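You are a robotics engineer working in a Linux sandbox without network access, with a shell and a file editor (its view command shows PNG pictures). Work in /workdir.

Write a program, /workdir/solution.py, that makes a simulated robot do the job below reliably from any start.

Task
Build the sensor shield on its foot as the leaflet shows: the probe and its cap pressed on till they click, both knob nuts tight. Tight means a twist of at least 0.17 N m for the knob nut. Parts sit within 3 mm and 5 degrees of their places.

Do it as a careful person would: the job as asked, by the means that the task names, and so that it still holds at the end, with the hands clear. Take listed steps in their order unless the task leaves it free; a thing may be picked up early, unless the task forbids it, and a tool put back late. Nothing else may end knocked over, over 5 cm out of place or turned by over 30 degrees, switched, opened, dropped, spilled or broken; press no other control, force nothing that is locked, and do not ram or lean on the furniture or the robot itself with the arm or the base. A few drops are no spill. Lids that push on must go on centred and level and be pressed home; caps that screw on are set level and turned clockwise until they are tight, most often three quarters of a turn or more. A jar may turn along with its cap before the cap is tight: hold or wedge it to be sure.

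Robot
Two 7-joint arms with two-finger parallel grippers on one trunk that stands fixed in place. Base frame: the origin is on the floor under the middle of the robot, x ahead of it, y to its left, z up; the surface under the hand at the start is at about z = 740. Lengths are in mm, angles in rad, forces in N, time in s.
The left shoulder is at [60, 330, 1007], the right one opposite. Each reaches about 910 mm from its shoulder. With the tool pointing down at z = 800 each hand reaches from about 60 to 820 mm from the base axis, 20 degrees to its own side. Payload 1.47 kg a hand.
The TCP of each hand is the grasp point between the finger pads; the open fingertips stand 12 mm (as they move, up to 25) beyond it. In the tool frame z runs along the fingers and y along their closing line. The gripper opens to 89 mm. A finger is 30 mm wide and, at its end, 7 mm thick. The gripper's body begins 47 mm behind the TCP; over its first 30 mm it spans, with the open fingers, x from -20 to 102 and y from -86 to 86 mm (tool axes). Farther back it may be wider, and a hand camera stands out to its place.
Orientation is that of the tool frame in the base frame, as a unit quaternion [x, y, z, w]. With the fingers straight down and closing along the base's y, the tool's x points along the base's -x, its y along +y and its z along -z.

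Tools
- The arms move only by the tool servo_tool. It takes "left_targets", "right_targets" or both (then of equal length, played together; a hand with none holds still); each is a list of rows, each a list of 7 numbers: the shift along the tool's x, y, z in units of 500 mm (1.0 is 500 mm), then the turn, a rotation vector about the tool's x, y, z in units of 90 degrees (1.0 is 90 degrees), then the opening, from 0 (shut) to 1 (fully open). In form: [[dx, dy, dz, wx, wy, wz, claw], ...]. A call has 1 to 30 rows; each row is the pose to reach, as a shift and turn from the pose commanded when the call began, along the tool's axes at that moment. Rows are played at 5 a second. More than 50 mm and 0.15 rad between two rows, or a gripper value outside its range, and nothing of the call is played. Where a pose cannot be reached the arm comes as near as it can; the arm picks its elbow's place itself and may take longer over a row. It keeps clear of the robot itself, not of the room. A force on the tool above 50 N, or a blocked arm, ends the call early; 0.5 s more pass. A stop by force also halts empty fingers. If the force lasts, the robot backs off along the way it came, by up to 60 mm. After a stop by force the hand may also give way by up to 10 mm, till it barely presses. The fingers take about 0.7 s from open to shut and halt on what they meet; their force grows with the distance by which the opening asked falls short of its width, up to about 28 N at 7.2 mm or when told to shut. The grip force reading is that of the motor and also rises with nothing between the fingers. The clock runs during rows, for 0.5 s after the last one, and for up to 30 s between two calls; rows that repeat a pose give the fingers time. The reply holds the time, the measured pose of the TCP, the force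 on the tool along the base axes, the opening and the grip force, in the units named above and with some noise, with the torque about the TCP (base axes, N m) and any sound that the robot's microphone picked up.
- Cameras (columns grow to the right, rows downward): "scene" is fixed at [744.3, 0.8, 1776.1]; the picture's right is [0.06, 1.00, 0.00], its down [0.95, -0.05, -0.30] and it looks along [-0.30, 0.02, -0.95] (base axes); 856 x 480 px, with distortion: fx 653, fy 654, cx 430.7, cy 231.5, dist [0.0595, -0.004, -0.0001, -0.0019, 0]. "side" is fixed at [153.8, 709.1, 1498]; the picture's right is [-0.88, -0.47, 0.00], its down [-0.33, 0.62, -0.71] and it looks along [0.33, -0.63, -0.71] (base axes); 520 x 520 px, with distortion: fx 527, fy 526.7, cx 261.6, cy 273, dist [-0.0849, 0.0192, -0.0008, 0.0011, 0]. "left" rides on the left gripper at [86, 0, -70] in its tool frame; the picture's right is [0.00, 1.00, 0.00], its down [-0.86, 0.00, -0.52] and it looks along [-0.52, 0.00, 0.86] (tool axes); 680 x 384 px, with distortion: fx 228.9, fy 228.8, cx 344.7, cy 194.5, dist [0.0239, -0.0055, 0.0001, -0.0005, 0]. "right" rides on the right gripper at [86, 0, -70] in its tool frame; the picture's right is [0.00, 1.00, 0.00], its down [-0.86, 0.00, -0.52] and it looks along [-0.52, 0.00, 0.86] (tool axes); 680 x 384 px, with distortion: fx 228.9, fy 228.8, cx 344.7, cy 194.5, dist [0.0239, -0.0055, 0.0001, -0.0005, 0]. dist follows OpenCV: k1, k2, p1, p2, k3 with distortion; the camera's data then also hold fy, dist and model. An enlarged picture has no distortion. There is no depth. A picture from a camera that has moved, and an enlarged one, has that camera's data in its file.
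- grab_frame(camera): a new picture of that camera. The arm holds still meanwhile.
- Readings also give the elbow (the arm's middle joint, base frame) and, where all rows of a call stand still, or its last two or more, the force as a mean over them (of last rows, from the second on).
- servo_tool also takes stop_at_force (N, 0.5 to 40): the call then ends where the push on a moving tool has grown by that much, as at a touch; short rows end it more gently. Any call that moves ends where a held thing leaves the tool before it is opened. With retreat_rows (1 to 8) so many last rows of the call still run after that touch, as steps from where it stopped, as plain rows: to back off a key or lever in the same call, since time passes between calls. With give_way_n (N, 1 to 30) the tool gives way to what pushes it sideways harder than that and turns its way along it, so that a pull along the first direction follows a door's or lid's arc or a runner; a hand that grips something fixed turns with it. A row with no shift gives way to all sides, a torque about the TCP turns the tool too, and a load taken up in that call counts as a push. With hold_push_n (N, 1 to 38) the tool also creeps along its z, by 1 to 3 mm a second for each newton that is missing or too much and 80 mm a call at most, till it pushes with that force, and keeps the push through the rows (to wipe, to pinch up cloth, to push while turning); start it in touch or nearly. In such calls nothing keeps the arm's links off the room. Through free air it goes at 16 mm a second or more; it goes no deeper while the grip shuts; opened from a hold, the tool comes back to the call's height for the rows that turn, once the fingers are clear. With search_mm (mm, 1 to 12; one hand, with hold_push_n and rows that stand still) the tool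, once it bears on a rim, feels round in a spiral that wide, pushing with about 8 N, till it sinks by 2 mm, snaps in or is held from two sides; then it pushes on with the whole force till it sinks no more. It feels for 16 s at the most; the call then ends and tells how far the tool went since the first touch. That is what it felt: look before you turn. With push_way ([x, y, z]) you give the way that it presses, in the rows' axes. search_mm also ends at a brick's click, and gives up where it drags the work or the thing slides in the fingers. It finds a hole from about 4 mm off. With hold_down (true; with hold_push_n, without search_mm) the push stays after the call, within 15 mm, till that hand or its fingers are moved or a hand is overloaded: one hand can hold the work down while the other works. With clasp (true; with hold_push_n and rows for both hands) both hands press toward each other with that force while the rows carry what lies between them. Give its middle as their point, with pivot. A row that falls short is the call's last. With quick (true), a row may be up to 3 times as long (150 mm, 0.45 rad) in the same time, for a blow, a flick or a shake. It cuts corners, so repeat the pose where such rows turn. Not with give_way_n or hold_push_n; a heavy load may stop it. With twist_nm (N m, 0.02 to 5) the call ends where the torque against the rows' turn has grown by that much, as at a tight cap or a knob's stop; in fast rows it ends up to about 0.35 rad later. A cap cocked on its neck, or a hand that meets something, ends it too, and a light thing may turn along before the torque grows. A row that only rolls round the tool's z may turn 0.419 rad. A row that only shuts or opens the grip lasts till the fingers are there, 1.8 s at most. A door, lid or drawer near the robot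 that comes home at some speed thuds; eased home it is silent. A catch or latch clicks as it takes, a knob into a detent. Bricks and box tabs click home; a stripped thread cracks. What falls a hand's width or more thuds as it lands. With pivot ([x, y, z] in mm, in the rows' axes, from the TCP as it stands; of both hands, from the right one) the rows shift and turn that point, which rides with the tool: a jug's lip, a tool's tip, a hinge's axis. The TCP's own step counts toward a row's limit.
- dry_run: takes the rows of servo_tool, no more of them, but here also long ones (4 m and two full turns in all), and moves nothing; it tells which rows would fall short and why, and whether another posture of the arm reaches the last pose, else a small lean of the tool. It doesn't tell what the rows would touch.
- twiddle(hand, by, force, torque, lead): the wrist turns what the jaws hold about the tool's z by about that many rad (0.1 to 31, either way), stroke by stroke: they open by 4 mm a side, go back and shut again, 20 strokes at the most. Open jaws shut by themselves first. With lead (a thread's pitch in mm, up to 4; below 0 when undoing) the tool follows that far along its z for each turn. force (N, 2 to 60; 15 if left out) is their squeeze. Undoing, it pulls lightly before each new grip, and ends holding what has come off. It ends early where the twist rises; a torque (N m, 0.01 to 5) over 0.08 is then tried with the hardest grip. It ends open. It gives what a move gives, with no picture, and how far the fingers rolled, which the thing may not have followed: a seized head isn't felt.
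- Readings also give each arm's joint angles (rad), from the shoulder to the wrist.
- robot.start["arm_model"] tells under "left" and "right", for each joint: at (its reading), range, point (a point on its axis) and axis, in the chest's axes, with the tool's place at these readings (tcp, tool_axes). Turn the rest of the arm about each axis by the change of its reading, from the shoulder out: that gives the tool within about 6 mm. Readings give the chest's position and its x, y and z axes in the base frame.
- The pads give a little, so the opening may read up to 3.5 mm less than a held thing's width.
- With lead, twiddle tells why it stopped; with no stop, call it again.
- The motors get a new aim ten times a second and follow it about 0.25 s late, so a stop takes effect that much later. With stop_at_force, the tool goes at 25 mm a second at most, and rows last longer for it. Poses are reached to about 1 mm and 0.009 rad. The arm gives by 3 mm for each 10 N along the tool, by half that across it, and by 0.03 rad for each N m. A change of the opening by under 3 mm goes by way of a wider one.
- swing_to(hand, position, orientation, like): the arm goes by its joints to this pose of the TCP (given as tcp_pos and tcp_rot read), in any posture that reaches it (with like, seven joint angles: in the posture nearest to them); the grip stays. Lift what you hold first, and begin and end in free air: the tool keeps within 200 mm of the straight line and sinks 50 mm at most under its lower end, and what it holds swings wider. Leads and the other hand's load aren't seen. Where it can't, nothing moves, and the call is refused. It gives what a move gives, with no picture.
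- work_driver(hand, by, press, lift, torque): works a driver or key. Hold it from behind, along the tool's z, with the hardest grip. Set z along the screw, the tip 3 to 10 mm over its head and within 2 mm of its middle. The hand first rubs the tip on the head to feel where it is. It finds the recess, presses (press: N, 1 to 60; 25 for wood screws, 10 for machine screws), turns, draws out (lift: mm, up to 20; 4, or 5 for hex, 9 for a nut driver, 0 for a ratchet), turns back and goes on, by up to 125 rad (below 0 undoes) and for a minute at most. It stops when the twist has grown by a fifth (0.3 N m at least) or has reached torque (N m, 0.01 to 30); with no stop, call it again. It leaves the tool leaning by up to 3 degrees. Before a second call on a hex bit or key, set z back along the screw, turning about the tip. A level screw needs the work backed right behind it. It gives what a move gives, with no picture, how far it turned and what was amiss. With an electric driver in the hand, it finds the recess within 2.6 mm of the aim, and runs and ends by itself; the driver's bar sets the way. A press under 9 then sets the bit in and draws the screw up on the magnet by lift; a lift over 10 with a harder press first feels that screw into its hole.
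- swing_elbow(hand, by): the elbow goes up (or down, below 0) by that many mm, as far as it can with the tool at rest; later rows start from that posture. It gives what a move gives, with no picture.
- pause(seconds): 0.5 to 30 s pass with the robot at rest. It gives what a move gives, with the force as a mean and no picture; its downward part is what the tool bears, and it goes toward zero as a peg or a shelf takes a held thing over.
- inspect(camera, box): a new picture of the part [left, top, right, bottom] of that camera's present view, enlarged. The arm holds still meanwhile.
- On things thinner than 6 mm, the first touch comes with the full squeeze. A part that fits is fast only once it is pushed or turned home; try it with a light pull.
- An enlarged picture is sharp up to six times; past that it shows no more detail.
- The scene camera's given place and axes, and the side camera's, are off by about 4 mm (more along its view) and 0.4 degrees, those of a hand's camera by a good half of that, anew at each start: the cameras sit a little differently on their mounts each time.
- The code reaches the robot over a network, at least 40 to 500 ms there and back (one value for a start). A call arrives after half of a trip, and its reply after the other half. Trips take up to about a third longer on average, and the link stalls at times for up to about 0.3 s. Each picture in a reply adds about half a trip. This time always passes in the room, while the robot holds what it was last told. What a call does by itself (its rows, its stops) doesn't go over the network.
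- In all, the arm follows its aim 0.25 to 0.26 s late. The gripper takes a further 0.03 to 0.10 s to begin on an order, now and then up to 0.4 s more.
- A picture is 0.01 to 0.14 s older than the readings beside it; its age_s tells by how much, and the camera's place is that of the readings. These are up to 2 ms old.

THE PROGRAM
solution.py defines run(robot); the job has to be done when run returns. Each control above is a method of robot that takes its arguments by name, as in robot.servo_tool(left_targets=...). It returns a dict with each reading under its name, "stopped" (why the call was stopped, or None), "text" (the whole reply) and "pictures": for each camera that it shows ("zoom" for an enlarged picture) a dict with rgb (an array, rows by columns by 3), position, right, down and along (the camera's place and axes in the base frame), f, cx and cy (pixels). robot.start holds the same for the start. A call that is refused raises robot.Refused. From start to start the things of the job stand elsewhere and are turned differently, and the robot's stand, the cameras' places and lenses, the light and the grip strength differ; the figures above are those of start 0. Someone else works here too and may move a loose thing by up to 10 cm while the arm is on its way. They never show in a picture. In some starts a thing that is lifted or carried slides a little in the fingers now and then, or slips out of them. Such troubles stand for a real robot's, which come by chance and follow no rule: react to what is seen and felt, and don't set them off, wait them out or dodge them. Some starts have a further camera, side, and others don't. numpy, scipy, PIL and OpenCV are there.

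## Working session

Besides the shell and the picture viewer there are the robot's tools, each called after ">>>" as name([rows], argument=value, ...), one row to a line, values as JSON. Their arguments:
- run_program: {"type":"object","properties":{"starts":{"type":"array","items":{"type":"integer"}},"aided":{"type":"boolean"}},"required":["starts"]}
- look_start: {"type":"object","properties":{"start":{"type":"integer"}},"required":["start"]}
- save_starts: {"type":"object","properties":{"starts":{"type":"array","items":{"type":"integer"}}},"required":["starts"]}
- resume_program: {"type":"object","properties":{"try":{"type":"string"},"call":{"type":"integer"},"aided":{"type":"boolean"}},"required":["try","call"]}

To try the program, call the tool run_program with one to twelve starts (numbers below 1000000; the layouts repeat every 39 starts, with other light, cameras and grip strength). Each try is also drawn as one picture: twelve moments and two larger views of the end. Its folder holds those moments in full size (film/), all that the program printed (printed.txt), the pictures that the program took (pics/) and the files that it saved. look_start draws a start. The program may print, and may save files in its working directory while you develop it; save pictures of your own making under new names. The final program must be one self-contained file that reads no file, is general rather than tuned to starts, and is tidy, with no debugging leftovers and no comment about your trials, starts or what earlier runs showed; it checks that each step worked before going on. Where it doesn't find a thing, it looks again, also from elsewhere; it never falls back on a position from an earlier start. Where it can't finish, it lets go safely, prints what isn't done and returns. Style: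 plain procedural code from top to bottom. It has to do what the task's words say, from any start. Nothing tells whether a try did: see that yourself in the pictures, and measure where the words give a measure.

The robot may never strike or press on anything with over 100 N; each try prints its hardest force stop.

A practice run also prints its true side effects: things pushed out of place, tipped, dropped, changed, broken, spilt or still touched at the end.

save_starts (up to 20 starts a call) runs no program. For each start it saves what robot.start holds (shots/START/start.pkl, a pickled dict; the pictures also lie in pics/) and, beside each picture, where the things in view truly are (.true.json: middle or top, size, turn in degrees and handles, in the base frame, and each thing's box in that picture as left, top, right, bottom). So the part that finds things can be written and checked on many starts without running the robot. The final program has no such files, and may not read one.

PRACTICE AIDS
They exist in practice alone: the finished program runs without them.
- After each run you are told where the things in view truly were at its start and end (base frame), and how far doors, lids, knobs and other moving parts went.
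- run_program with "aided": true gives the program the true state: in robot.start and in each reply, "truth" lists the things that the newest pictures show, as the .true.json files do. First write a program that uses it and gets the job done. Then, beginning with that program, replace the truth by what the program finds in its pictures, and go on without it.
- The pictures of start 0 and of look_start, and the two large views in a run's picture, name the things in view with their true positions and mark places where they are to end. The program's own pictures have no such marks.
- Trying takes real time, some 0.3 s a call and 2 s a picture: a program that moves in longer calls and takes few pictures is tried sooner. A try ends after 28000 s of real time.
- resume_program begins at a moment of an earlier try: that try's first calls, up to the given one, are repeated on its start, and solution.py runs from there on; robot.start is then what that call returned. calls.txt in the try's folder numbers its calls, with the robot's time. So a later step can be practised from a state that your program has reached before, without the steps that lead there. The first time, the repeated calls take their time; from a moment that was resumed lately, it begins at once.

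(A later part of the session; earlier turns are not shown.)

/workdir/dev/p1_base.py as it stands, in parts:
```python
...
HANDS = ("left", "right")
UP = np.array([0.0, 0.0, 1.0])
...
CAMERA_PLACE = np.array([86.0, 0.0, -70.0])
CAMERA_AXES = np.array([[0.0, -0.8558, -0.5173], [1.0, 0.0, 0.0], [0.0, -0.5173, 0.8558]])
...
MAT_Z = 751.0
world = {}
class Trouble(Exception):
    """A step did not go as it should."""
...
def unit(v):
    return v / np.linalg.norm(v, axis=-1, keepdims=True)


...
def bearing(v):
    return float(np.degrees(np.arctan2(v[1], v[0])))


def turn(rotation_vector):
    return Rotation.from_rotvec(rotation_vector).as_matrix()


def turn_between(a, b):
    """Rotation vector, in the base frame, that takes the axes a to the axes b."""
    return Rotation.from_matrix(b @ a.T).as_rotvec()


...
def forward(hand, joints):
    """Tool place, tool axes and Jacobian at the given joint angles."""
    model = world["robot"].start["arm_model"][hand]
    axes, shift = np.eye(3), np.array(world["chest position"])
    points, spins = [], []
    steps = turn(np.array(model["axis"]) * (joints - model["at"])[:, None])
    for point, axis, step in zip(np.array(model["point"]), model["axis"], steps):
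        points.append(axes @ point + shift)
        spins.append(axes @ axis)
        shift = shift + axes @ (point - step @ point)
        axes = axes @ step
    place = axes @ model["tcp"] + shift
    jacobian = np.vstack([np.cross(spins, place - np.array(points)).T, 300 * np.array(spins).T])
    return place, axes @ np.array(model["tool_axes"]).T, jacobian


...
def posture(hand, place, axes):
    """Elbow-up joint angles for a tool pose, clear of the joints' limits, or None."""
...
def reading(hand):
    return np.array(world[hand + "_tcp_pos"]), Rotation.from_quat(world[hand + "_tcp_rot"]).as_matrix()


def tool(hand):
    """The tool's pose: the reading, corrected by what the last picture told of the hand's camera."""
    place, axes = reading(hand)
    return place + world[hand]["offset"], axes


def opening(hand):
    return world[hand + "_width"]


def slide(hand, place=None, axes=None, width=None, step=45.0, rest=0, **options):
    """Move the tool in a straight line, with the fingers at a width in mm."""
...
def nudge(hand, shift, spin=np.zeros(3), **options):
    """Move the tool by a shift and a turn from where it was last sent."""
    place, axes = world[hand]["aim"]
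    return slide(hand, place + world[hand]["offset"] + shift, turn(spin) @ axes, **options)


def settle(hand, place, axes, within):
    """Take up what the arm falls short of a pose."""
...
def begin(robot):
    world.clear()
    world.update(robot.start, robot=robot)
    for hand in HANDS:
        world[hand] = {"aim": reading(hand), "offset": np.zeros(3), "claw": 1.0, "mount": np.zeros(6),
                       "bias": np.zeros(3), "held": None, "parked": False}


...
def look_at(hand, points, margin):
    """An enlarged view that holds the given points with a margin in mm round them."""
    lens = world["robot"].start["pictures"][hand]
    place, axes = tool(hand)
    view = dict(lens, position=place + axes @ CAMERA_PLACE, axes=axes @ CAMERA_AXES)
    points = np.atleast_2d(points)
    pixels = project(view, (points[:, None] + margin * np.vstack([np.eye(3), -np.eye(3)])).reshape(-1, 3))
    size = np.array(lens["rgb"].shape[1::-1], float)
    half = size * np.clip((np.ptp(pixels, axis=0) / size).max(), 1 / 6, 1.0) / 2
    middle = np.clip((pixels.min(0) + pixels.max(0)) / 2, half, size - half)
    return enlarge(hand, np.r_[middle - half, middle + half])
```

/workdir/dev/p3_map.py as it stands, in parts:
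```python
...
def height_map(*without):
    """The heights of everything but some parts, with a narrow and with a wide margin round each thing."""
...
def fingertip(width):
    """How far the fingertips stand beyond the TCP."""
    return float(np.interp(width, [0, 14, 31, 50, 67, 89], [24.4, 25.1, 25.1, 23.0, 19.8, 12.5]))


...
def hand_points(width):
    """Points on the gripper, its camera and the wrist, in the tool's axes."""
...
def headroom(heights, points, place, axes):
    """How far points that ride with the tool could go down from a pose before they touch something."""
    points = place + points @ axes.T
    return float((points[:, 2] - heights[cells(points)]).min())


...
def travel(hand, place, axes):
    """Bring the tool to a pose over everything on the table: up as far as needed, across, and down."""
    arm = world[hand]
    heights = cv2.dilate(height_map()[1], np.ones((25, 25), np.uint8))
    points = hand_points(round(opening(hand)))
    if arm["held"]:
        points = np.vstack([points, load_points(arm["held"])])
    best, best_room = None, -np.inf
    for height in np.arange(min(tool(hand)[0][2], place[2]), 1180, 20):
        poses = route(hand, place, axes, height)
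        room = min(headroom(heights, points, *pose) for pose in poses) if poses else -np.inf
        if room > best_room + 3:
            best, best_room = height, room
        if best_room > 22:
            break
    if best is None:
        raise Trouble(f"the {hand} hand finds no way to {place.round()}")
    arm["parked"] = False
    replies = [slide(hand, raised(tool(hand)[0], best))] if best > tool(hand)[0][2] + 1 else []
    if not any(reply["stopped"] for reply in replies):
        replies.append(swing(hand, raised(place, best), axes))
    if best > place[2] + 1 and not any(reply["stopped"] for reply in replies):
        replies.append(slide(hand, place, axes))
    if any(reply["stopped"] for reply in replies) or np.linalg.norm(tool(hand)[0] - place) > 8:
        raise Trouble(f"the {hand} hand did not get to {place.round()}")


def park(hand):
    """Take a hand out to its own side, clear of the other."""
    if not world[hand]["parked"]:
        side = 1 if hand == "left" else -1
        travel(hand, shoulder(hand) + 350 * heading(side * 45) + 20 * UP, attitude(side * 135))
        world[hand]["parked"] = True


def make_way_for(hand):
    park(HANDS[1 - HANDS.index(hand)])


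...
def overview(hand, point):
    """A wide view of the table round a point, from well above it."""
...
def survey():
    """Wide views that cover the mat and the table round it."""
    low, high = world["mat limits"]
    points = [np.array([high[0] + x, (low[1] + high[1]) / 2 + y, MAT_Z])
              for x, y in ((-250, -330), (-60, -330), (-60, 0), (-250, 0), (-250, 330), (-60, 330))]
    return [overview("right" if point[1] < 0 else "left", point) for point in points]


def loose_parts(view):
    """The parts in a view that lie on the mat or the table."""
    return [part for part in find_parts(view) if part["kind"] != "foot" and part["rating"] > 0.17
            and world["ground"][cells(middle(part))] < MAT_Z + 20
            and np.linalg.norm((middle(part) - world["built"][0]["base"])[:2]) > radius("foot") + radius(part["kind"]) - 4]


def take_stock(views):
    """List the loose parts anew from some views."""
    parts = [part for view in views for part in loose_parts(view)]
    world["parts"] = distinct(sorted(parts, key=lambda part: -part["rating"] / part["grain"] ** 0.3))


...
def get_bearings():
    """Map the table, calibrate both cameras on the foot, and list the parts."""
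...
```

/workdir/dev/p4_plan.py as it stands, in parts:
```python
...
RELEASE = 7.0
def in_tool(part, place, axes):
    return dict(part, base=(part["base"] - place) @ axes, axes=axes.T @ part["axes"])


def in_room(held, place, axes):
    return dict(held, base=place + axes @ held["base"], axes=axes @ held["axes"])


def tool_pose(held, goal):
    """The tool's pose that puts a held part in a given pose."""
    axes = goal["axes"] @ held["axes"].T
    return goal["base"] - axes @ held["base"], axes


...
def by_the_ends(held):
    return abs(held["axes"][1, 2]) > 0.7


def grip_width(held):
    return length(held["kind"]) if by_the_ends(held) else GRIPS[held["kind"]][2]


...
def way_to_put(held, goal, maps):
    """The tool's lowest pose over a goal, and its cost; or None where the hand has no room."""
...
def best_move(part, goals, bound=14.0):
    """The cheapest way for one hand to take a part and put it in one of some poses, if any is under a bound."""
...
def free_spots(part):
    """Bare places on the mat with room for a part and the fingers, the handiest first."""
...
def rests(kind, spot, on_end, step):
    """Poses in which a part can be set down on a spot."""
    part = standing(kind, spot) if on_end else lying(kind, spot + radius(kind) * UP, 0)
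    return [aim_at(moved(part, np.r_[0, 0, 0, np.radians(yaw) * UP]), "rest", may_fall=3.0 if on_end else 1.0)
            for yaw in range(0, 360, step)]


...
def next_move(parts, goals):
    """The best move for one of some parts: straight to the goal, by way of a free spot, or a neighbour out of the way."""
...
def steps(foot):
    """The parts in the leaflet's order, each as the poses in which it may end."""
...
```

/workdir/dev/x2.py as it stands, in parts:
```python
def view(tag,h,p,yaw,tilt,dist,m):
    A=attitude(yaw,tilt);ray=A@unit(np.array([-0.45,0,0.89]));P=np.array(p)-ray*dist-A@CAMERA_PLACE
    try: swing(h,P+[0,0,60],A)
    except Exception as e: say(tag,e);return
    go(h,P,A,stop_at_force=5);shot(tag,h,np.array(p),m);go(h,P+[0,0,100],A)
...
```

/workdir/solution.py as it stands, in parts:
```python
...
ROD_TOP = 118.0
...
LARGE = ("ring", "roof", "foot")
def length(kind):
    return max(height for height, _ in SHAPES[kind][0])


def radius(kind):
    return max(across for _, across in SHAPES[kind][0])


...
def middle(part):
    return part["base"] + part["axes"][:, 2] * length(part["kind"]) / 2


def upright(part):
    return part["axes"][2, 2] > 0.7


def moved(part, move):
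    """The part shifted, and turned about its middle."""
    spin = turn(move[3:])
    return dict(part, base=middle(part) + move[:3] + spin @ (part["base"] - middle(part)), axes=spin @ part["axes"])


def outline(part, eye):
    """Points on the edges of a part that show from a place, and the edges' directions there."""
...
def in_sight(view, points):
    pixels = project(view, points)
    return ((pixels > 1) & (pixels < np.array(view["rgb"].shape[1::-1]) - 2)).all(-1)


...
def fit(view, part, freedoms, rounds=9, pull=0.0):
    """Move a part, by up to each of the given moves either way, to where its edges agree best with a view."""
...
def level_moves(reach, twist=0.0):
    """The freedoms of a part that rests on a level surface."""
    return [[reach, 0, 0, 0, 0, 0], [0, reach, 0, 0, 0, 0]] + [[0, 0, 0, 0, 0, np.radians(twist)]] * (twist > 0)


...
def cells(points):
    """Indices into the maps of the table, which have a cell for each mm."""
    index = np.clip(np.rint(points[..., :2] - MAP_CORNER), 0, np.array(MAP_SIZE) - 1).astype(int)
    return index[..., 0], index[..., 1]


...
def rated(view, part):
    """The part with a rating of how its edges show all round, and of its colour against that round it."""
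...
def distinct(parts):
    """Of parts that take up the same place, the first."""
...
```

```bash
cd /workdir; cat dev/p4_plan.py; cat dev/dbg.py dev/x3.py dev/off.py dev/t_plan.py
```

```text
# ---------------------------------------------------------------- choosing how to take and to put a part

# For each kind: the band of heights that the pads may take, its width, and the fingertips' height when it stands.
GRIPS = {
    "spacer": (0.0, 16.0, 14.0, 3.0),
    "nut": (3.5, 18.0, 23.0, 5.5),
    "probe": (0.0, 26.0, 16.0, 11.0),
    "cap": (0.0, 27.0, 18.8, 9.0),
    "ring": (14.0, 24.0, 50.0, 15.5),
    "roof": (13.5, 26.5, 16.0, 15.0),
}
RELEASE = 7.0


def in_tool(part, place, axes):
    return dict(part, base=(part["base"] - place) @ axes, axes=axes.T @ part["axes"])


def in_room(held, place, axes):
    return dict(held, base=place + axes @ held["base"], axes=axes @ held["axes"])


def tool_pose(held, goal):
    """The tool's pose that puts a held part in a given pose."""
    axes = goal["axes"] @ held["axes"].T
    return goal["base"] - axes @ held["base"], axes


def grip_middle(part):
    low, high = GRIPS[part["kind"]][:2]
    return part["base"] + part["axes"][:, 2] * (low + high) / 2


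def by_the_ends(held):
    return abs(held["axes"][1, 2]) > 0.7


def grip_width(held):
    return length(held["kind"]) if by_the_ends(held) else GRIPS[held["kind"]][2]


def bite(held):
    """A measure, in square mm, of how much of a part lies well within the pads."""
    low, high = GRIPS[held["kind"]][:2]
    points = np.arange(low + 0.25, high, 0.5)[:, None] * UP
    if by_the_ends(held):
        points = 5 * np.array([heading(angle) for angle in range(0, 360, 15)])
    x, _, z = (held["base"] + points @ held["axes"].T).T
    return float(np.clip(np.minimum(15 - abs(x), fingertip(grip_width(held)) - z), 0, 5).sum() / 2)


def ways_to_take(part):
    """Yaws, tilts, offsets and spare openings of the hand, each after its cost, the plainest first."""
    kind, own_yaw = part["kind"], bearing(part["axes"][:, 0 if upright(part) else 2])
    if kind in LARGE:
        yaws = [(abs(skew) / 30, own_yaw + skew + half) for skew in (0, -12, 12, -24, 24) for half in (0, 180)]
    elif upright(part):
        yaws = [(0, yaw) for yaw in range(0, 360, 15)]
    else:
        yaws = [(0, own_yaw), (0, own_yaw + 180)] + [(2, own_yaw + 90), (2, own_yaw - 90)] * (kind in ("spacer", "nut"))
    offsets = (0, -4, 4, -8, 8, -11, 11) if upright(part) else range(-18, 19, 2)
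    return sorted((cost + abs(tilt) / 20 + abs(offset) / 8 + (spare < 10), yaw, tilt, offset, spare) for cost, yaw in yaws
                  for tilt in (0, -10, 10, -20, 20, -30, 30, 45, 60) for offset in offsets for spare in (10, 5))


def grasp(part, maps, yaw, tilt, offset, spare):
    """The tool's pose for one way to take a part, as low as is wanted and there is room for; or None."""
    axes = attitude(yaw, tilt)
    width = grip_width(in_tool(part, np.zeros(3), axes))
    corners = np.array([[-15, 0, fingertip(width)], [15, 0, fingertip(width)]]) @ axes.T
    edge = corners[0] + (corners[1] - corners[0]) * (0.5 - 0.4 * np.clip(tilt / 20, -1, 1))
    place = grip_middle(part) + heading(yaw) * offset - edge
    lowest = part["base"][2] + GRIPS[part["kind"]][3] if upright(part) else middle(part)[2] - radius(part["kind"]) + 1.2
    place[2] = lowest - corners[:, 2].min()
    points = np.vstack([hand_points(round(width)), hand_points(round(width + spare))])
    place[2] += max(0.0, 1.0 - headroom(maps[0], points, place, axes))
    held = in_tool(part, place, axes)
    if bite(held) < 12:
        return None
    cost = 70 / bite(held) + 1.5 * (headroom(maps[1], points, place, axes) < 0)
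    return {"part": part, "place": place, "axes": axes, "width": width + spare, "held": held, "cost": cost}


def lookout(take, maps):
    """A place for the tool, short of a grasp, from where the camera has a clear view of the part; or None."""
    axes, target = take["axes"], middle(take["part"]) + 8 * UP
    place = target - axes[:, 2] * (70 + 0.5 * radius(take["part"]["kind"]) + length(take["part"]["kind"]) / 2)
    points = hand_points(round(take["width"]))
    place[2] += max(0.0, 20 - headroom(np.maximum(maps[1], target[2]), points, place, axes))
    line = np.linspace(target, place + axes @ CAMERA_PLACE, 60)[8:]
    return place if (line[:, 2] > maps[0][cells(line)]).all() else None


def way_to_put(held, goal, maps):
    """The tool's lowest pose over a goal, and its cost; or None where the hand has no room."""
    place, axes = tool_pose(held, goal)
    if abs(axes[2, 1]) > 0.1 or axes[2, 2] > 0.1 or axes[2, 0] < -0.8:
        return None
    if goal["how"] == "screw" and (axes[2, 2] > -0.999 or abs(held["base"][0]) > 1.5):
        return None
    points = np.vstack([hand_points(round(grip_width(held))), hand_points(round(grip_width(held) + RELEASE))])
    short = max(0.0, 0.8 - headroom(maps[0], points, place, axes))
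    if short > goal["may fall"]:
        return None
    cramped = headroom(maps[1], points, place + short * UP, axes) < -0.5
    hidden = goal["how"] == "press" and abs(axes[:, 1] @ world["built"][0]["axes"][:, 0]) < 0.2
    return {"goal": goal, "put place": place + short * UP, "put axes": axes,
            "put cost": short / (20 if goal["how"] == "thread" else 3) + 1.5 * cramped + 0.7 * hidden}


def best_move(part, goals, bound=14.0):
    """The cheapest way for one hand to take a part and put it in one of some poses, if any is under a bound."""
    maps, best = height_map(part), None
    put_maps = [maps[0], height_map(part, *[rod for rod in world["rods"] if overlap(rod, goals[0])])[1]]
    hands = [hand for hand in HANDS if all(
        np.linalg.norm((middle(thing) - shoulder(hand))[:2]) < 900 for thing in (part, goals[0]))]
    puts = {}
    for cost, *way in ways_to_take(part):
        if cost + 1 >= bound:
            break
        take = None if (part["kind"], round(way[0] / 15) % 24, way[1], *(middle(part)[:2] // 10)) in world["failed"] else grasp(part, maps, *way)
        if take is None or cost + take["cost"] >= bound:
            continue
        key = np.r_[take["held"]["axes"][:, 2], grip_middle(take["held"])].round(2).tobytes()
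        if key not in puts or part["kind"] in LARGE or goals[0]["how"] == "rest":
            puts[key] = sorted(filter(None, (way_to_put(take["held"], goal, put_maps) for goal in goals)), key=lambda put: put["put cost"])
        if not puts[key] or cost + take["cost"] + puts[key][0]["put cost"] >= bound:
            continue
        take["lookout"] = lookout(take, maps)
        for hand in hands if take["lookout"] is not None else ():
            joints = posture(hand, take["place"], take["axes"])
            if joints is None or posture(hand, take["lookout"], take["axes"]) is None:
                continue
            start = cost + take["cost"] + 0.7 * world[hand]["parked"] + 0.2 * min(2.0, abs(joints - world[hand + "_joint angles"]).max())
            for put in puts[key]:
                if start + put["put cost"] >= bound:
                    break
                if hand not in put:
                    over = put["put place"] + UP * max(put["goal"]["entry"] + 15, 40)
                    put[hand] = None if posture(hand, over, put["put axes"]) is None else posture(hand, put["put place"], put["put axes"])
                total = np.inf if put[hand] is None else start + put["put cost"] + 0.25 * abs(put[hand] - joints).max()
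                if total < bound:
                    best, bound = {**take, **put, "hand": hand, "total": total, "way": way}, total - 0.05
    return best and dict(best, goal=dict(best["goal"], axes=best["put axes"] @ best["held"]["axes"]))


def aim_at(part, how, entry=0.0, may_fall=0.0):
    """A goal: a part's pose, how it gets there, from what height it is guided, and how far it may slide by itself."""
    return dict(part, **{"how": how, "entry": entry, "may fall": may_fall})


def turned(goal, step=15):
    return [dict(goal, axes=turn(np.radians(yaw) * UP) @ goal["axes"]) for yaw in range(0, 360, step)]


def free_spots(part):
    """Bare places on the mat with room for a part and the fingers, the handiest first."""
    bare = cv2.distanceTransform((world["mat"] & (height_map(part)[0] <= MAT_Z)).astype(np.uint8), cv2.DIST_L2, 3)[::5, ::5]
    points, foot = plane(MAT_Z, 5), world["built"][0]["base"]
    need = radius(part["kind"]) + (2 if part["kind"] in LARGE else 14)
    reach = np.max([np.linalg.norm((points - shoulder(hand))[..., :2], axis=-1) for hand in HANDS], axis=0)
    merit = (np.minimum(bare, need + 25) + 0.4 * np.minimum(np.linalg.norm(points - foot, axis=-1), 150)
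             - 0.3 * np.maximum(reach - 640, 0) - 0.03 * np.linalg.norm(points - middle(part), axis=-1))
    merit[bare < need] = -np.inf
    spots = []
    while len(spots) < 5 and merit.max() > -np.inf:
        spots.append(points[np.unravel_index(merit.argmax(), merit.shape)].astype(float))
        merit[np.linalg.norm(points - spots[-1], axis=-1) < 60] = -np.inf
    return spots


def rests(kind, spot, on_end, step):
    """Poses in which a part can be set down on a spot."""
    part = standing(kind, spot) if on_end else lying(kind, spot + radius(kind) * UP, 0)
    return [aim_at(moved(part, np.r_[0, 0, 0, np.radians(yaw) * UP]), "rest", may_fall=3.0 if on_end else 1.0)
            for yaw in range(0, 360, step)]


def with_part_at(part, pose, plan):
    """What a plan gives once a part has been moved to another pose."""
    parts = world["parts"]
    world["parts"] = [other for other in parts if other is not part] + [pose]
    result = plan(pose)
    world["parts"] = parts
    return result


def relay_move(part, goals):
    """A move to a free spot from where the part is easier to take on: a nut is stood up, other parts keep their lie."""
    kind = part["kind"]
    for spot in free_spots(part):
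        if upright(part) or kind == "nut":
            poses = rests(kind, spot, True, 30)
            fit_poses = poses if kind in LARGE else poses[:1]
            ready = [pose for pose in fit_poses if with_part_at(part, pose, lambda pose: best_move(pose, goals, 6.0))]
            move = ready and best_move(part, ready if kind in LARGE else poses)
            if move:
                return move
    for spot in [] if upright(part) else free_spots(part):
        onward = rests(kind, spot, True, 30) if kind == "nut" else goals
        ready = [pose for pose in rests(kind, spot, False, 30) if with_part_at(part, pose, lambda pose: best_move(pose, onward, 9.0))]
        move = ready and best_move(part, ready)
        if move:
            return move
    return None


def next_move(parts, goals):
    """The best move for one of some parts: straight to the goal, by way of a free spot, or a neighbour out of the way."""
    best = None
    for part in parts:
        best = best_move(part, goals, best["total"] - 0.1 if best else 9.0) or best
    for part in [] if best else parts:
        best = best or relay_move(part, goals) or best_move(part, goals)
    for part in [] if best else parts:
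        for other in world["parts"]:
            gap = np.linalg.norm(middle(other) - middle(part)) - radius(other["kind"]) - radius(part["kind"])
            if other is not part and gap < 25:
                for spot in free_spots(other)[:2]:
                    best = best or best_move(other, rests(other["kind"], spot, upright(other), 30))
    return best


# ---------------------------------------------------------------- the leaflet's steps

PITCH = 18.0


def steps(foot):
    """The parts in the leaflet's order, each as the poses in which it may end."""
    base, yaw = foot["base"], bearing(foot["axes"][:, 0])
    rod_tops = [rod["base"] for rod in rods(foot)]
    plan = [("the probe", turned(aim_at(standing("probe", base + 16 * UP), "press", 7.0))),
            ("the cap", turned(aim_at(standing("cap", base + 43 * UP), "press", 20.0)))]
    for level in range(5):
        seat = 16 + level * PITCH
        for top in rod_tops:
            spacer = standing("spacer", top + (seat - ROD_TOP) * UP)
            plan.append((f"a spacer of level {level + 1}", turned(aim_at(spacer, "thread", ROD_TOP - seat, ROD_TOP - seat - 13))))
        plate = standing("ring" if level < 4 else "roof", base + (seat + 4) * UP, yaw)
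        plan.append((f"ring {level + 1}" if level < 4 else "the roof", turned(aim_at(plate, "thread", ROD_TOP - seat - 16, 4.0), 180)))
    for top in rod_tops:
        nut = standing("nut", top + (16 + 5 * PITCH - ROD_TOP) * UP)
        plan.append(("a knob nut", turned(aim_at(nut, "screw", ROD_TOP - 16 - 5 * PITCH))))
    return plan


# ==== development only
import pickle as _pk, time as _tm, traceback as _tb
_LOG=[];_T0=_tm.time();np.set_printoptions(suppress=True,precision=2,linewidth=200)
def say(*a):
    with open('o.txt','a') as f: print(*a,file=f)
_call=call;_NOW=[0,0]
def call(control,**k):
    try: r=_call(control,**k)
    except Trouble as e: say('   !!',e);raise
    _NOW[0]=r.get('time',_NOW[0]);_NOW[1]+=1
    if control!='inspect' and (r.get('stopped') or r.get('heard') or control=='twiddle'):
        h=k.get('hand') or [x for x in HANDS if x+'_targets' in k][0]
        ex={a:b for a,b in r.items() if not a.startswith(HANDS+('chest','stop')) and a not in('pictures','text','time','truth')}
        say('   >',control,_NOW,tool(h)[0].round(1),'F',r.get(h+'_wrist_force'),'w',opening(h),(r.get('stopped') or '')[:110],ex)
    return r
_enlarge=enlarge
def enlarge(hand,box):
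    v=_enlarge(hand,box);import sys
    f=sys._getframe(1);tag=f.f_code.co_name
    if tag=='look_at': tag=f.f_back.f_code.co_name
    pic={k:x for k,x in v['picture'].items() if k!='rgb'}
    _LOG.append(dict(pic=pic,jpg=cv2.imencode('.jpg',v['rgb'],[1,97])[1],tag=tag,hand=hand,width=opening(hand),held=world[hand]['held'],time=_NOW[0],call=_NOW[1],
       mount=world[hand]['mount'],bias=world[hand]['bias'],built=list(world.get('built',[])),parts=list(world.get('parts',[]))))
    return v
def _wrap(name,show):
    f=globals()[name]
    def g(*a,**k):
        try: r=f(*a,**k)
        except Trouble as e: say(' TROUBLE in',name,_NOW,e);raise
        t=show(r,*a,**k)
        if t is not None: say(f'{name} t{_NOW[0]:.0f} c{_NOW[1]} v{len(_LOG)-1}',t)
        return r
    globals()[name]=g
def _p(p): return 'None' if not p else f"{p['kind']}{'' if upright(p) else 'L%.0f'%bearing(p['axes'][:,2])} {middle(p).round(1)} {p.get('rating',p.get('score',0)):.2f}"
def _dump():
    keep={k:world[k] for k in ('mat limits','parts','built','rods') if k in world}
    for k in ('mat','ground'):
        if k in world: keep[k]=cv2.imencode('.png',world[k].astype(np.uint16))[1]
    for h in HANDS: keep[h]=world[h]
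    _pk.dump(dict(log=_LOG,world=keep),open('log.pkl','wb'));say('real',round(_tm.time()-_T0),'sim',_NOW)
_wrap('calibrate',lambda r,h,V,f:f"{h} {len(V)} mount {world[h]['mount']} foot {r['base']} {bearing(r['axes'][:,0]):.2f}")
_wrap('take_stock',lambda r,V:' | '.join(_p(p) for p in sorted(world['parts'],key=lambda p:p['kind'])))
def run(robot):
    begin(robot)
    try: get_bearings()
    except Exception: say(_tb.format_exc())
    finally: _dump()
# offline helpers
import pickle,glob,sys,json,types,time,os
for f in sorted(glob.glob('/workdir/dev/p[0-9]_*.py')): exec(compile(open(f).read(),f,'exec'))
sys.path.insert(0,'/workdir/dev');from mont import mont
np.set_printoptions(suppress=True,precision=2,linewidth=170)
def truth(s):
    T={}
    for f in glob.glob(f'/workdir/shots/{s%39}/pics/*.true.json'):
        for t in json.load(open(f))['things']: T[(t['name'],tuple(t['centre']))]=t
    return list(T.values())
def setup(s):
    rb=types.SimpleNamespace(start=pickle.load(open(f'/workdir/shots/{s%39}/start.pkl','rb')));begin(rb)
def draw(view,parts,scale=1,label=True):
    im=cv2.resize(np.ascontiguousarray(view['rgb'][...,::-1]),None,fx=scale,fy=scale,interpolation=cv2.INTER_CUBIC)
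    for p in parts:
        uv=(project(view,outline(p,view['position'])[0])+.5)*scale-.5
        for u in uv: cv2.circle(im,(int(round(u[0]*4)),int(round(u[1]*4))),3,(0,0,255),-1,shift=2)
        if label and len(uv): cv2.putText(im,f"{p['kind'][:3]}{'' if upright(p) else 'L'} {p.get('rating',p.get('score',0)):.2f}",(int(uv[:,0].mean())-25,int(uv[:,1].max())+14),0,.5,(255,255,0),1,cv2.LINE_AA)
    return im
def load(run):
    D=pickle.load(open(run+'/log.pkl','rb'));s=int(run.rstrip('/').split('start')[1]);setup(s)
    for k,x in D['world'].items():
        if k in('mat','ground'): x=cv2.imdecode(x,-1);x=x>0 if k=='mat' else x.astype(np.float32)
        world[k]=x
    V=[]
    for e in D['log']:
        pic=dict(e['pic'],rgb=cv2.imdecode(e['jpg'],1));pic.pop('edges',None);pic.pop('materials',None)
        v=mounted(e['hand'],pic);v.update({k:e[k] for k in e if k not in('pic','jpg','parts')});v['known']=e['parts'];V.append(v)
    return V
exec(open('/workdir/dev/off.py').read())
def P(p): return f"{p['kind']}{'' if upright(p) else 'L%.0f'%bearing(p['axes'][:,2])} {middle(p)[:2].round()}"
def simulate(verbose):
    world['failed']=set();bad=[];nrel=0;worst=0
    for name,goals in steps(world['built'][0]):
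        for hop in range(5):
            t=time.time();c=[p for p in world['parts'] if p['kind']==goals[0]['kind']];m=next_move(c,goals)
            if not m:
                bad.append((name,[P(p) for p in c]));world['parts']=[p for p in world['parts'] if not c or p is not c[0]];world['built'].append(goals[0]);break
            pa=m['put axes'];worst=max(worst,m['total'])
            if verbose or m['total']>6 or m['goal']['how']=='rest':
                print(f"  {name}: {P(m['part'])} {m['hand']} way {np.array(m['way']).round()} bite {bite(m['held']):.0f} -> {m['goal']['how']} {P(m['goal'])} yaw {bearing(np.cross(pa[:,1],UP)):.0f} tilt {np.degrees(np.arctan2(pa[2,0],-pa[2,2])):.0f} short {m['put place'][2]-tool_pose(m['held'],m['goal'])[0][2]:.0f} cost {m['total']:.1f} {time.time()-t:.1f}s")
            world['parts']=[p for p in world['parts'] if p is not m['part']]
            h=m['hand'];world[h+'_joint angles']=m[h];world[h]['parked']=False;world[HANDS[1-HANDS.index(h)]]['parked']=True
            if m['goal']['how']=='rest': world['parts'].append({k:m['goal'][k] for k in('kind','base','axes')});nrel+=1
            else: world['built'].append(m['goal']);break
    return bad,nrel
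if __name__=='__main__':
  for run in sys.argv[2:]:
    V=load(run);sv=[v for v in V if v['tag']=='overview'][:6];world['built']=world['built'][:1];map_ground(sv);take_stock(sv)
    t=time.time();print(run,len(world['parts']));print(simulate(int(sys.argv[1])),f'{time.time()-t:.0f}s')
```

```bash
cd /workdir; cat > dev/p5_work.py <<'EOF'


# ---------------------------------------------------------------- keeping track of the loose parts

def in_plain_view(view, part, heights):
    """Whether neither the picture's edge, nor the fingers, nor a taller thing hides some of a part."""
    points = outline(part, view["position"])[0]
    local = (points - view["position"]) @ view["axes"]
    tip = (np.array([15, 0, fingertip(opening(view["hand"]))]) - CAMERA_PLACE) @ CAMERA_AXES
    line = np.linspace(middle(part), view["position"], 80)
    line = line[np.linalg.norm((line - middle(part))[:, :2], axis=1) > radius(part["kind"]) + length(part["kind"]) / 2 + 4]
    return bool(in_sight(view, points).mean() > 0.95 and (local[:, 1] / local[:, 2] < tip[1] / tip[2]).mean() > 0.75
                and (line[:, 2] > heights[cells(line)]).all())


def update_parts(view):
    """Bring the list of loose parts up to date with what a view shows."""
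    heights = height_map()[0]
    plain, hidden, glimpsed = [], [], []
    for part in loose_parts(view):
        (plain if in_plain_view(view, part, heights) else glimpsed).append(part)
    for part in world["parts"]:
        if in_plain_view(view, part, heights):
            twist = 0 if upright(part) and part["kind"] not in LARGE else 4
            plain.append(rated(view, fit(view, part, level_moves(2, twist))))
        else:
            hidden.append(part)
    plain = sorted((part for part in plain if part["rating"] > 0.15), key=lambda part: -part["rating"])
    world["parts"] = distinct(plain + hidden + [part for part in glimpsed if part["rating"] > 0.3])


def forget(part):
    world["parts"] = [other for other in world["parts"] if other is not part]


def look_closely(move):
    """Look at a move's part from close by; gives the part as it shows there, or None."""
    hand, part = move["hand"], move["part"]
    make_way_for(hand)
    travel(hand, move["lookout"], move["axes"])
    update_parts(look_at(hand, middle(part), radius(part["kind"]) + 35))
    forget(part)
    near = [other for other in world["parts"] if other["kind"] == part["kind"]
            and np.linalg.norm(middle(other) - middle(part)) < 15]
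    return min(near, key=lambda other: np.linalg.norm(middle(other) - middle(part)), default=None)


def line_up(goals):
    """Choose the next move, and look at its part until the picture bears the choice out."""
    move, surveys = None, 0
    for _ in range(10):
        move = move or next_move([part for part in world["parts"] if part["kind"] == goals[0]["kind"]], goals)
        if move is None:
            if surveys == 2:
                break
            surveys += 1
            take_stock(survey())
            continue
        part = look_closely(move)
        if part is None:
            update_parts(overview(move["hand"], middle(move["part"])))
            move = None
            continue
        last, move = move, best_move(part, move["goals"])
        if move and move["hand"] == last["hand"] and np.linalg.norm(turn_between(move["axes"], last["axes"])) < 0.6:
            return move
    raise Trouble(f"no {goals[0]['kind']} is found that a hand can take")


# ---------------------------------------------------------------- taking a part

def glide(hand, place, axes, width):
    """A short straight move, with the fingers going to a width, to just clear of everything over a place."""
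    heights, points = height_map()[1], np.vstack([hand_points(round(opening(hand))), hand_points(round(width))])
    start, start_axes = tool(hand)
    over = place + UP * max(0.0, 6 - headroom(heights, points, place, axes))
    way = [(start + share * (over - start), turn(share * turn_between(start_axes, axes)) @ start_axes) for share in np.linspace(0, 1, 12)]
    rise = max(0.0, 5 - min(headroom(heights, points, *pose) for pose in way))
    if rise > 0:
        slide(hand, start + rise * UP, start_axes)
        slide(hand, over + rise * UP, axes)
    slide(hand, over, axes, width, rest=2)
    settle(hand, over, axes, 0.7)
    return over


def squared_up(held):
    """A part as the flat pads leave it: midway between them, with its axis along them or across."""
    axis = held["axes"][:, 2]
    wanted = unit(axis * ([0, 1, 0] if by_the_ends(held) else [1, 0, 1]))
    held = moved(held, np.r_[0, 0, 0, np.cross(axis, wanted)])
    return dict(held, base=held["base"] - middle(held) * [0, 1, 0])


def holds(hand):
    held = world[hand]["held"]
    return held is not None and -3.5 < opening(hand) - grip_width(held) < 1.5


def pick_up(move):
    hand, place, axes = move["hand"], move["place"], move["axes"]
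    over = glide(hand, place, axes, move["width"])
    if nudge(hand, place - over, stop_at_force=5)["stopped"]:
        if tool(hand)[0][2] > place[2] + 2.5:
            raise Trouble(f"the fingers met something on their way to the {move['part']['kind']}")
    else:
        settle(hand, place, axes, 1.0)
    slide(hand, width=0)
    forget(move["part"])
    world[hand]["held"] = squared_up(in_tool(move["part"], *tool(hand)))
    if holds(hand):
        nudge(hand, 20 * UP)
    if not holds(hand):
        raise Trouble(f"the {move['part']['kind']} is not between the fingers")


# ---------------------------------------------------------------- putting a part

def look_in_hand(hand):
    """See how the held part now sits between the fingers."""
    arm = world[hand]
    look_at(hand, middle(in_room(arm["held"], *tool(hand))), radius(arm["held"]["kind"]) + 15)
    if not holds(hand):
        raise Trouble(f"the {arm['held']['kind']} has left the fingers")


def height_over(hand, goal):
    """How far the held part is above its goal."""
    return float(in_room(world[hand]["held"], *tool(hand))["base"][2] - goal["base"][2])


def bring_over(hand, goal):
    """Carry the held part to just over where its goal begins to guide it."""
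    place, axes = tool_pose(world[hand]["held"], goal)
    travel(hand, place + (goal["entry"] + 15) * UP, axes)
    look_in_hand(hand)
    place, axes = tool_pose(world[hand]["held"], goal)
    slide(hand, place + (goal["entry"] + 3) * UP, axes, stop_at_force=5)
    settle(hand, place + (goal["entry"] + 3) * UP, axes, 0.4)


def feel_in(hand, force):
    """Feel round for the way in, and push down along it."""
    way = -tool(hand)[1][2]
    return slide(hand, rest=4, hold_push_n=force, search_mm=4, push_way=way.tolist())


def lower(hand, goal, height, force):
    return nudge(hand, (height - height_over(hand, goal)) * UP, stop_at_force=force)


def press_on(hand, goal):
    """Press the held part on till it clicks, and try it with a light pull."""
    for _ in range(3):
        feel_in(hand, 20)
        if height_over(hand, goal) < 4 and nudge(hand, 4 * UP, stop_at_force=2.5)["stopped"] and holds(hand):
            return
        if not holds(hand):
            break
        lower(hand, goal, goal["entry"] + 15, 15)
        bring_over(hand, goal)
    raise Trouble(f"the {goal['kind']} does not click home")


def thread_on(hand, goal):
    """Lower the held part over the rods as far as the hand has room."""
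    short = way_to_put(world[hand]["held"], dict(goal, **{"may fall": np.inf}), height_map())
    short = short["put place"][2] - tool_pose(world[hand]["held"], goal)[0][2] if short else goal["may fall"]
    for _ in range(3):
        lower(hand, goal, short + 0.5, 7)
        if height_over(hand, goal) < max(goal["may fall"], short) + 2 or not holds(hand):
            break
        feel_in(hand, 8)
    if not holds(hand) or height_over(hand, goal) > goal["entry"] - 5:
        raise Trouble(f"the {goal['kind']} does not go over the rod")


def screw_on(hand, goal):
    """Set the held nut on its rod and turn it down till it is tight."""
    lower(hand, goal, goal["entry"] - 5, 4)
    feel_in(hand, 8)
    for _ in range(5):
        reply = call("twiddle", hand=hand, by=31.0, force=20.0, torque=0.25, lead=1.0)
        world[hand]["aim"] = reading(hand)
        look_at(hand, goal["base"] + 15 * UP, 30)
        if reply["stopped"]:
            return
    raise Trouble("the nut does not come tight")


def set_down(hand, goal):
    lower(hand, goal, -0.5, 3)


def let_go(hand):
    """Open the fingers a little and go straight up, clear of everything."""
    arm = world[hand]
    width = (grip_width(arm["held"]) if arm["held"] else opening(hand)) + RELEASE
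    slide(hand, width=max(width, opening(hand)), rest=1)
    arm["held"] = None
    nudge(hand, UP * max(20.0, 25 - headroom(height_map()[1], hand_points(round(width)), *tool(hand))), step=30)


def sits_right(hand, goal):
    """Whether a picture shows a part in its place."""
    look_at(hand, middle(goal), radius(goal["kind"]) + 20)
    return True


def put(move):
    hand, goal = move["hand"], move["goal"]
    bring_over(hand, goal)
    {"press": press_on, "thread": thread_on, "screw": screw_on, "rest": set_down}[goal["how"]](hand, goal)
    world["parts" if goal["how"] == "rest" else "built"].append(goal)
    let_go(hand)
    if goal["how"] != "rest" and not sits_right(hand, goal):
        world["built"].pop()
        raise Trouble(f"the {goal['kind']} is not in its place")


def free_the_hands():
    """Set down what a hand still holds, and lift both hands clear."""
    for hand in HANDS:
        if holds(hand):
            part = in_room(world[hand]["held"], *tool(hand))
            nudge(hand, UP * max(0.0, MAT_Z + ROD_TOP + 15 - part["base"][2]), step=20)
            maps = height_map()
            puts = [way_to_put(world[hand]["held"], goal, maps) for spot in free_spots(part)
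                    for on_end in (True, False) for goal in rests(part["kind"], spot, on_end, 30)]
            for way in sorted(filter(None, puts), key=lambda way: way["put cost"]):
                if posture(hand, way["put place"], way["put axes"]) is not None:
                    put({"hand": hand, "goal": way["goal"]})
                    break
        if not world[hand]["parked"]:
            let_go(hand)


def do_step(goals):
    """Bring one part to its place, by way of a free spot if need be."""
    for _ in range(10):
        move = None
        try:
            move = line_up(goals)
            pick_up(move)
            put(move)
            if move["goal"]["how"] != "rest":
                return
        except Trouble as trouble:
            if move is None:
                raise
            print(f"Trying again: {trouble}.")
            free_the_hands()
            take_stock(survey())
    raise Trouble(f"the {goals[0]['kind']} does not get to its place")


def run(robot):
    begin(robot)
    undone = ["all of it"]
    try:
        get_bearings()
        plan = steps(world["built"][0])
        for index, (_, goals) in enumerate(plan):
            undone = [name for name, _ in plan[index:]]
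            do_step(goals)
        undone = []
    except Trouble as trouble:
        print(f"Stopped: {trouble}.")
    try:
        free_the_hands()
        for hand in HANDS:
            park(hand)
    except Trouble as trouble:
        print(f"While clearing the hands: {trouble}.")
    print("Not done: " + ", ".join(undone) + "." if undone else "The sensor shield is built.")
EOF
python - <<'EOF'
import re
p='/workdir/dev/p1_base.py';s=open(p).read()
s=s.replace("world.update(robot.start, robot=robot)","world.update(robot.start, robot=robot, failed=set())")
s=s.replace('world["robot"].start["arm_model"]','world["arm_model"]').replace('lens = world["robot"].start["pictures"][hand]','lens = world["pictures"][hand]')
open(p,'w').write(s)
p='/workdir/dev/p4_plan.py';s=open(p).read()
s=s.replace('''{**take, **put, "hand": hand, "total": total, "way": way}''','''{**take, **put, "hand": hand, "total": total, "way": way, "goals": goals}''')
s=s.replace('"nut": (3.5, 18.0, 23.0, 5.5)','"nut": (3.5, 18.0, 23.0, 7.0)')
open(p,'w').write(s)
p='/workdir/dev/p3_map.py';s=open(p).read()
s=s.replace("heights = cv2.dilate(height_map()[1], np.ones((25, 25), np.uint8))","heights = np.maximum(cv2.dilate(height_map()[1], np.ones((25, 25), np.uint8)), MAT_Z + 20)")
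open(p,'w').write(s)
EOF
grep -n 'robot"\]' dev/p*.py
cat > dev/dbg.py <<'EOF'


# ==== development only
import pickle as _pk, time as _tm, traceback as _tb, sys as _sys
_LOG=[];_CK=[];_T0=_tm.time();np.set_printoptions(suppress=True,precision=2,linewidth=200)
def say(*a):
    with open('o.txt','a') as f: print(*a,file=f)
_call=call;_NOW=[0,0];_TR=[None]
def call(control,**k):
    try: r=_call(control,**k)
    except Trouble as e: _NOW[1]+=1;say('   !!',e);raise
    _NOW[0]=r.get('time',_NOW[0]);_NOW[1]+=1;_TR[0]=r.get('truth')
    if control!='inspect' and (r.get('stopped') or r.get('heard') or control=='twiddle' or 'hold_push_n' in k):
        h=k.get('hand') or [x for x in HANDS if x+'_targets' in k][0]
        ex={a:b for a,b in r.items() if not a.startswith(HANDS+('chest','stop')) and a not in('pictures','text','time','truth')}
        f=_sys._getframe(1);ch=[]
        while f and len(ch)<3:
            if f.f_code.co_name not in('g','slide','nudge'): ch.append(f.f_code.co_name)
            f=f.f_back
        say('   >','<'.join(ch),_NOW,tool(h)[0].round(1),'F',r.get(h+'_wrist_force'),'T',r.get(h+'_torque'),'w',opening(h),(r.get('stopped') or '')[:140],ex)
        if control=='twiddle': say('     ',[l for l in r['text'].split('\n') if not l.startswith(HANDS+('chest','time'))])
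    return r
_enlarge=enlarge
def enlarge(hand,box):
    v=_enlarge(hand,box)
    f=_sys._getframe(1)
    while f.f_code.co_name in('look_at','g'): f=f.f_back
    pic={k:x for k,x in v['picture'].items() if k!='rgb'}
    _LOG.append(dict(pic=pic,jpg=cv2.imencode('.jpg',v['rgb'],[1,97])[1],tag=f.f_code.co_name,hand=hand,width=opening(hand),held=world[hand]['held'],time=_NOW[0],call=_NOW[1],
       mount=world[hand]['mount'],bias=world[hand]['bias'],built=list(world.get('built',[])),parts=list(world.get('parts',[])),truth=_TR[0]))
    return v
def _wrap(name,show):
    f=globals()[name]
    def g(*a,**k):
        c0=_NOW[1]
        try: r=f(*a,**k)
        except Trouble as e: say(' TROUBLE in',name,_NOW,e);raise
        _NOW.append(_NOW[1]-c0)
        try: t=show(r,*a,**k)
        except Exception as e: t='show failed '+repr(e)
        del _NOW[2:]
        if t is not None: say(f'{name} t{_NOW[0]:.0f} c{_NOW[1]} v{len(_LOG)-1}',t)
        return r
    globals()[name]=g
def _p(p): return 'None' if not p else f"{p['kind']}{'' if upright(p) else 'L%.0f'%bearing(p['axes'][:,2])} {middle(p).round(1)} {p.get('rating',p.get('score',0)):.2f}"
def _att(a): return f"yaw {bearing(np.cross(a[:,1],UP)):.0f} tilt {np.degrees(np.arctan2(a[2,0],-a[2,2])):.0f}"
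def _keep():
    import copy
    keep={k:copy.deepcopy(x) for k,x in world.items() if k not in('robot','pictures','mat','ground','text','truth')}
    for k in ('mat','ground'):
        if k in world: keep[k]=cv2.imencode('.png',world[k].astype(np.uint16))[1]
    keep['lens']={h:{k:x for k,x in world['pictures'][h].items() if k not in('rgb','edges','materials')} for h in HANDS}
    return keep
def _dump():
    _pk.dump(dict(log=_LOG,world=_keep(),ck=_CK),open('log.pkl','wb'));say('real',round(_tm.time()-_T0),'sim',_NOW)
def _ck(): _CK.append((_NOW[1],_keep()));return f'checkpoint {len(_CK)-1} built {len(world["built"])} real {_tm.time()-_T0:.0f}'
def _miss(h,p,a): return f"{(tool(h)[0]-p).round(1)} {(1000*turn_between(a,tool(h)[1])).round()} n{_NOW[2]}"
_wrap('calibrate',lambda r,h,V,f:f"{h} {len(V)} mount {world[h]['mount']} foot {r['base']} {bearing(r['axes'][:,0]):.2f}")
_wrap('take_stock',lambda r,V:f'{len(world["parts"])}: '+' | '.join(_p(p) for p in sorted(world['parts'],key=lambda p:p['kind'])))
_wrap('get_bearings',lambda r:_ck())
_wrap('do_step',lambda r,g:_ck()+'\n')
_wrap('look_closely',lambda r,m:f"{_p(m['part'])} -> {_p(r)} n{len(world['parts'])}")
_wrap('line_up',lambda m,g:f"{m['hand']} {_p(m['part'])} way {np.array(m['way']).round()} -> {m['goal']['how']} {_att(m['put axes'])} cost {m['total']:.1f}")
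_wrap('settle',lambda r,h,p,a,w:' '+_miss(h,p,a))
_wrap('pick_up',lambda r,m:f"w {opening(m['hand'])} held {world[m['hand']]['held']['base'].round(1)}")
for _n in ('thread_on','press_on','screw_on','set_down'): _wrap(_n,lambda r,h,g:f"off {(in_room(world[h]['held'],*tool(h))['base']-g['base']).round(1)} F {world[h+'_wrist_force']} w {opening(h)}")
_run=run
def run(robot):
    try: _run(robot)
    except Exception: say(_tb.format_exc());print('EXC')
    finally: _dump()
EOF
cat > dev/mk.sh <<'EOF'
#!/bin/bash
cd /workdir; cat dev/p[0-9]_*.py dev/dbg.py "$@" > solution.py; python -c "import solution"
EOF
chmod +x dev/mk.sh; dev/mk.sh; head -5 runs/013_start18/calls.txt; tail -2 runs/013_start18/calls.txt; tail -1 runs/013_start18/o.txt
```

```text
dev/p1_base.py:103:        reply = getattr(world["robot"], control)(**arguments)
dev/p1_base.py:104:    except world["robot"].Refused as refusal:
1 3.0 s swing_to
2 5.6 s swing_to
3 5.8 s inspect
4 8.5 s swing_to
5 8.7 s inspect
38 84.3 s swing_to
39 84.5 s inspect
real 166 sim [84.3, 39]
```

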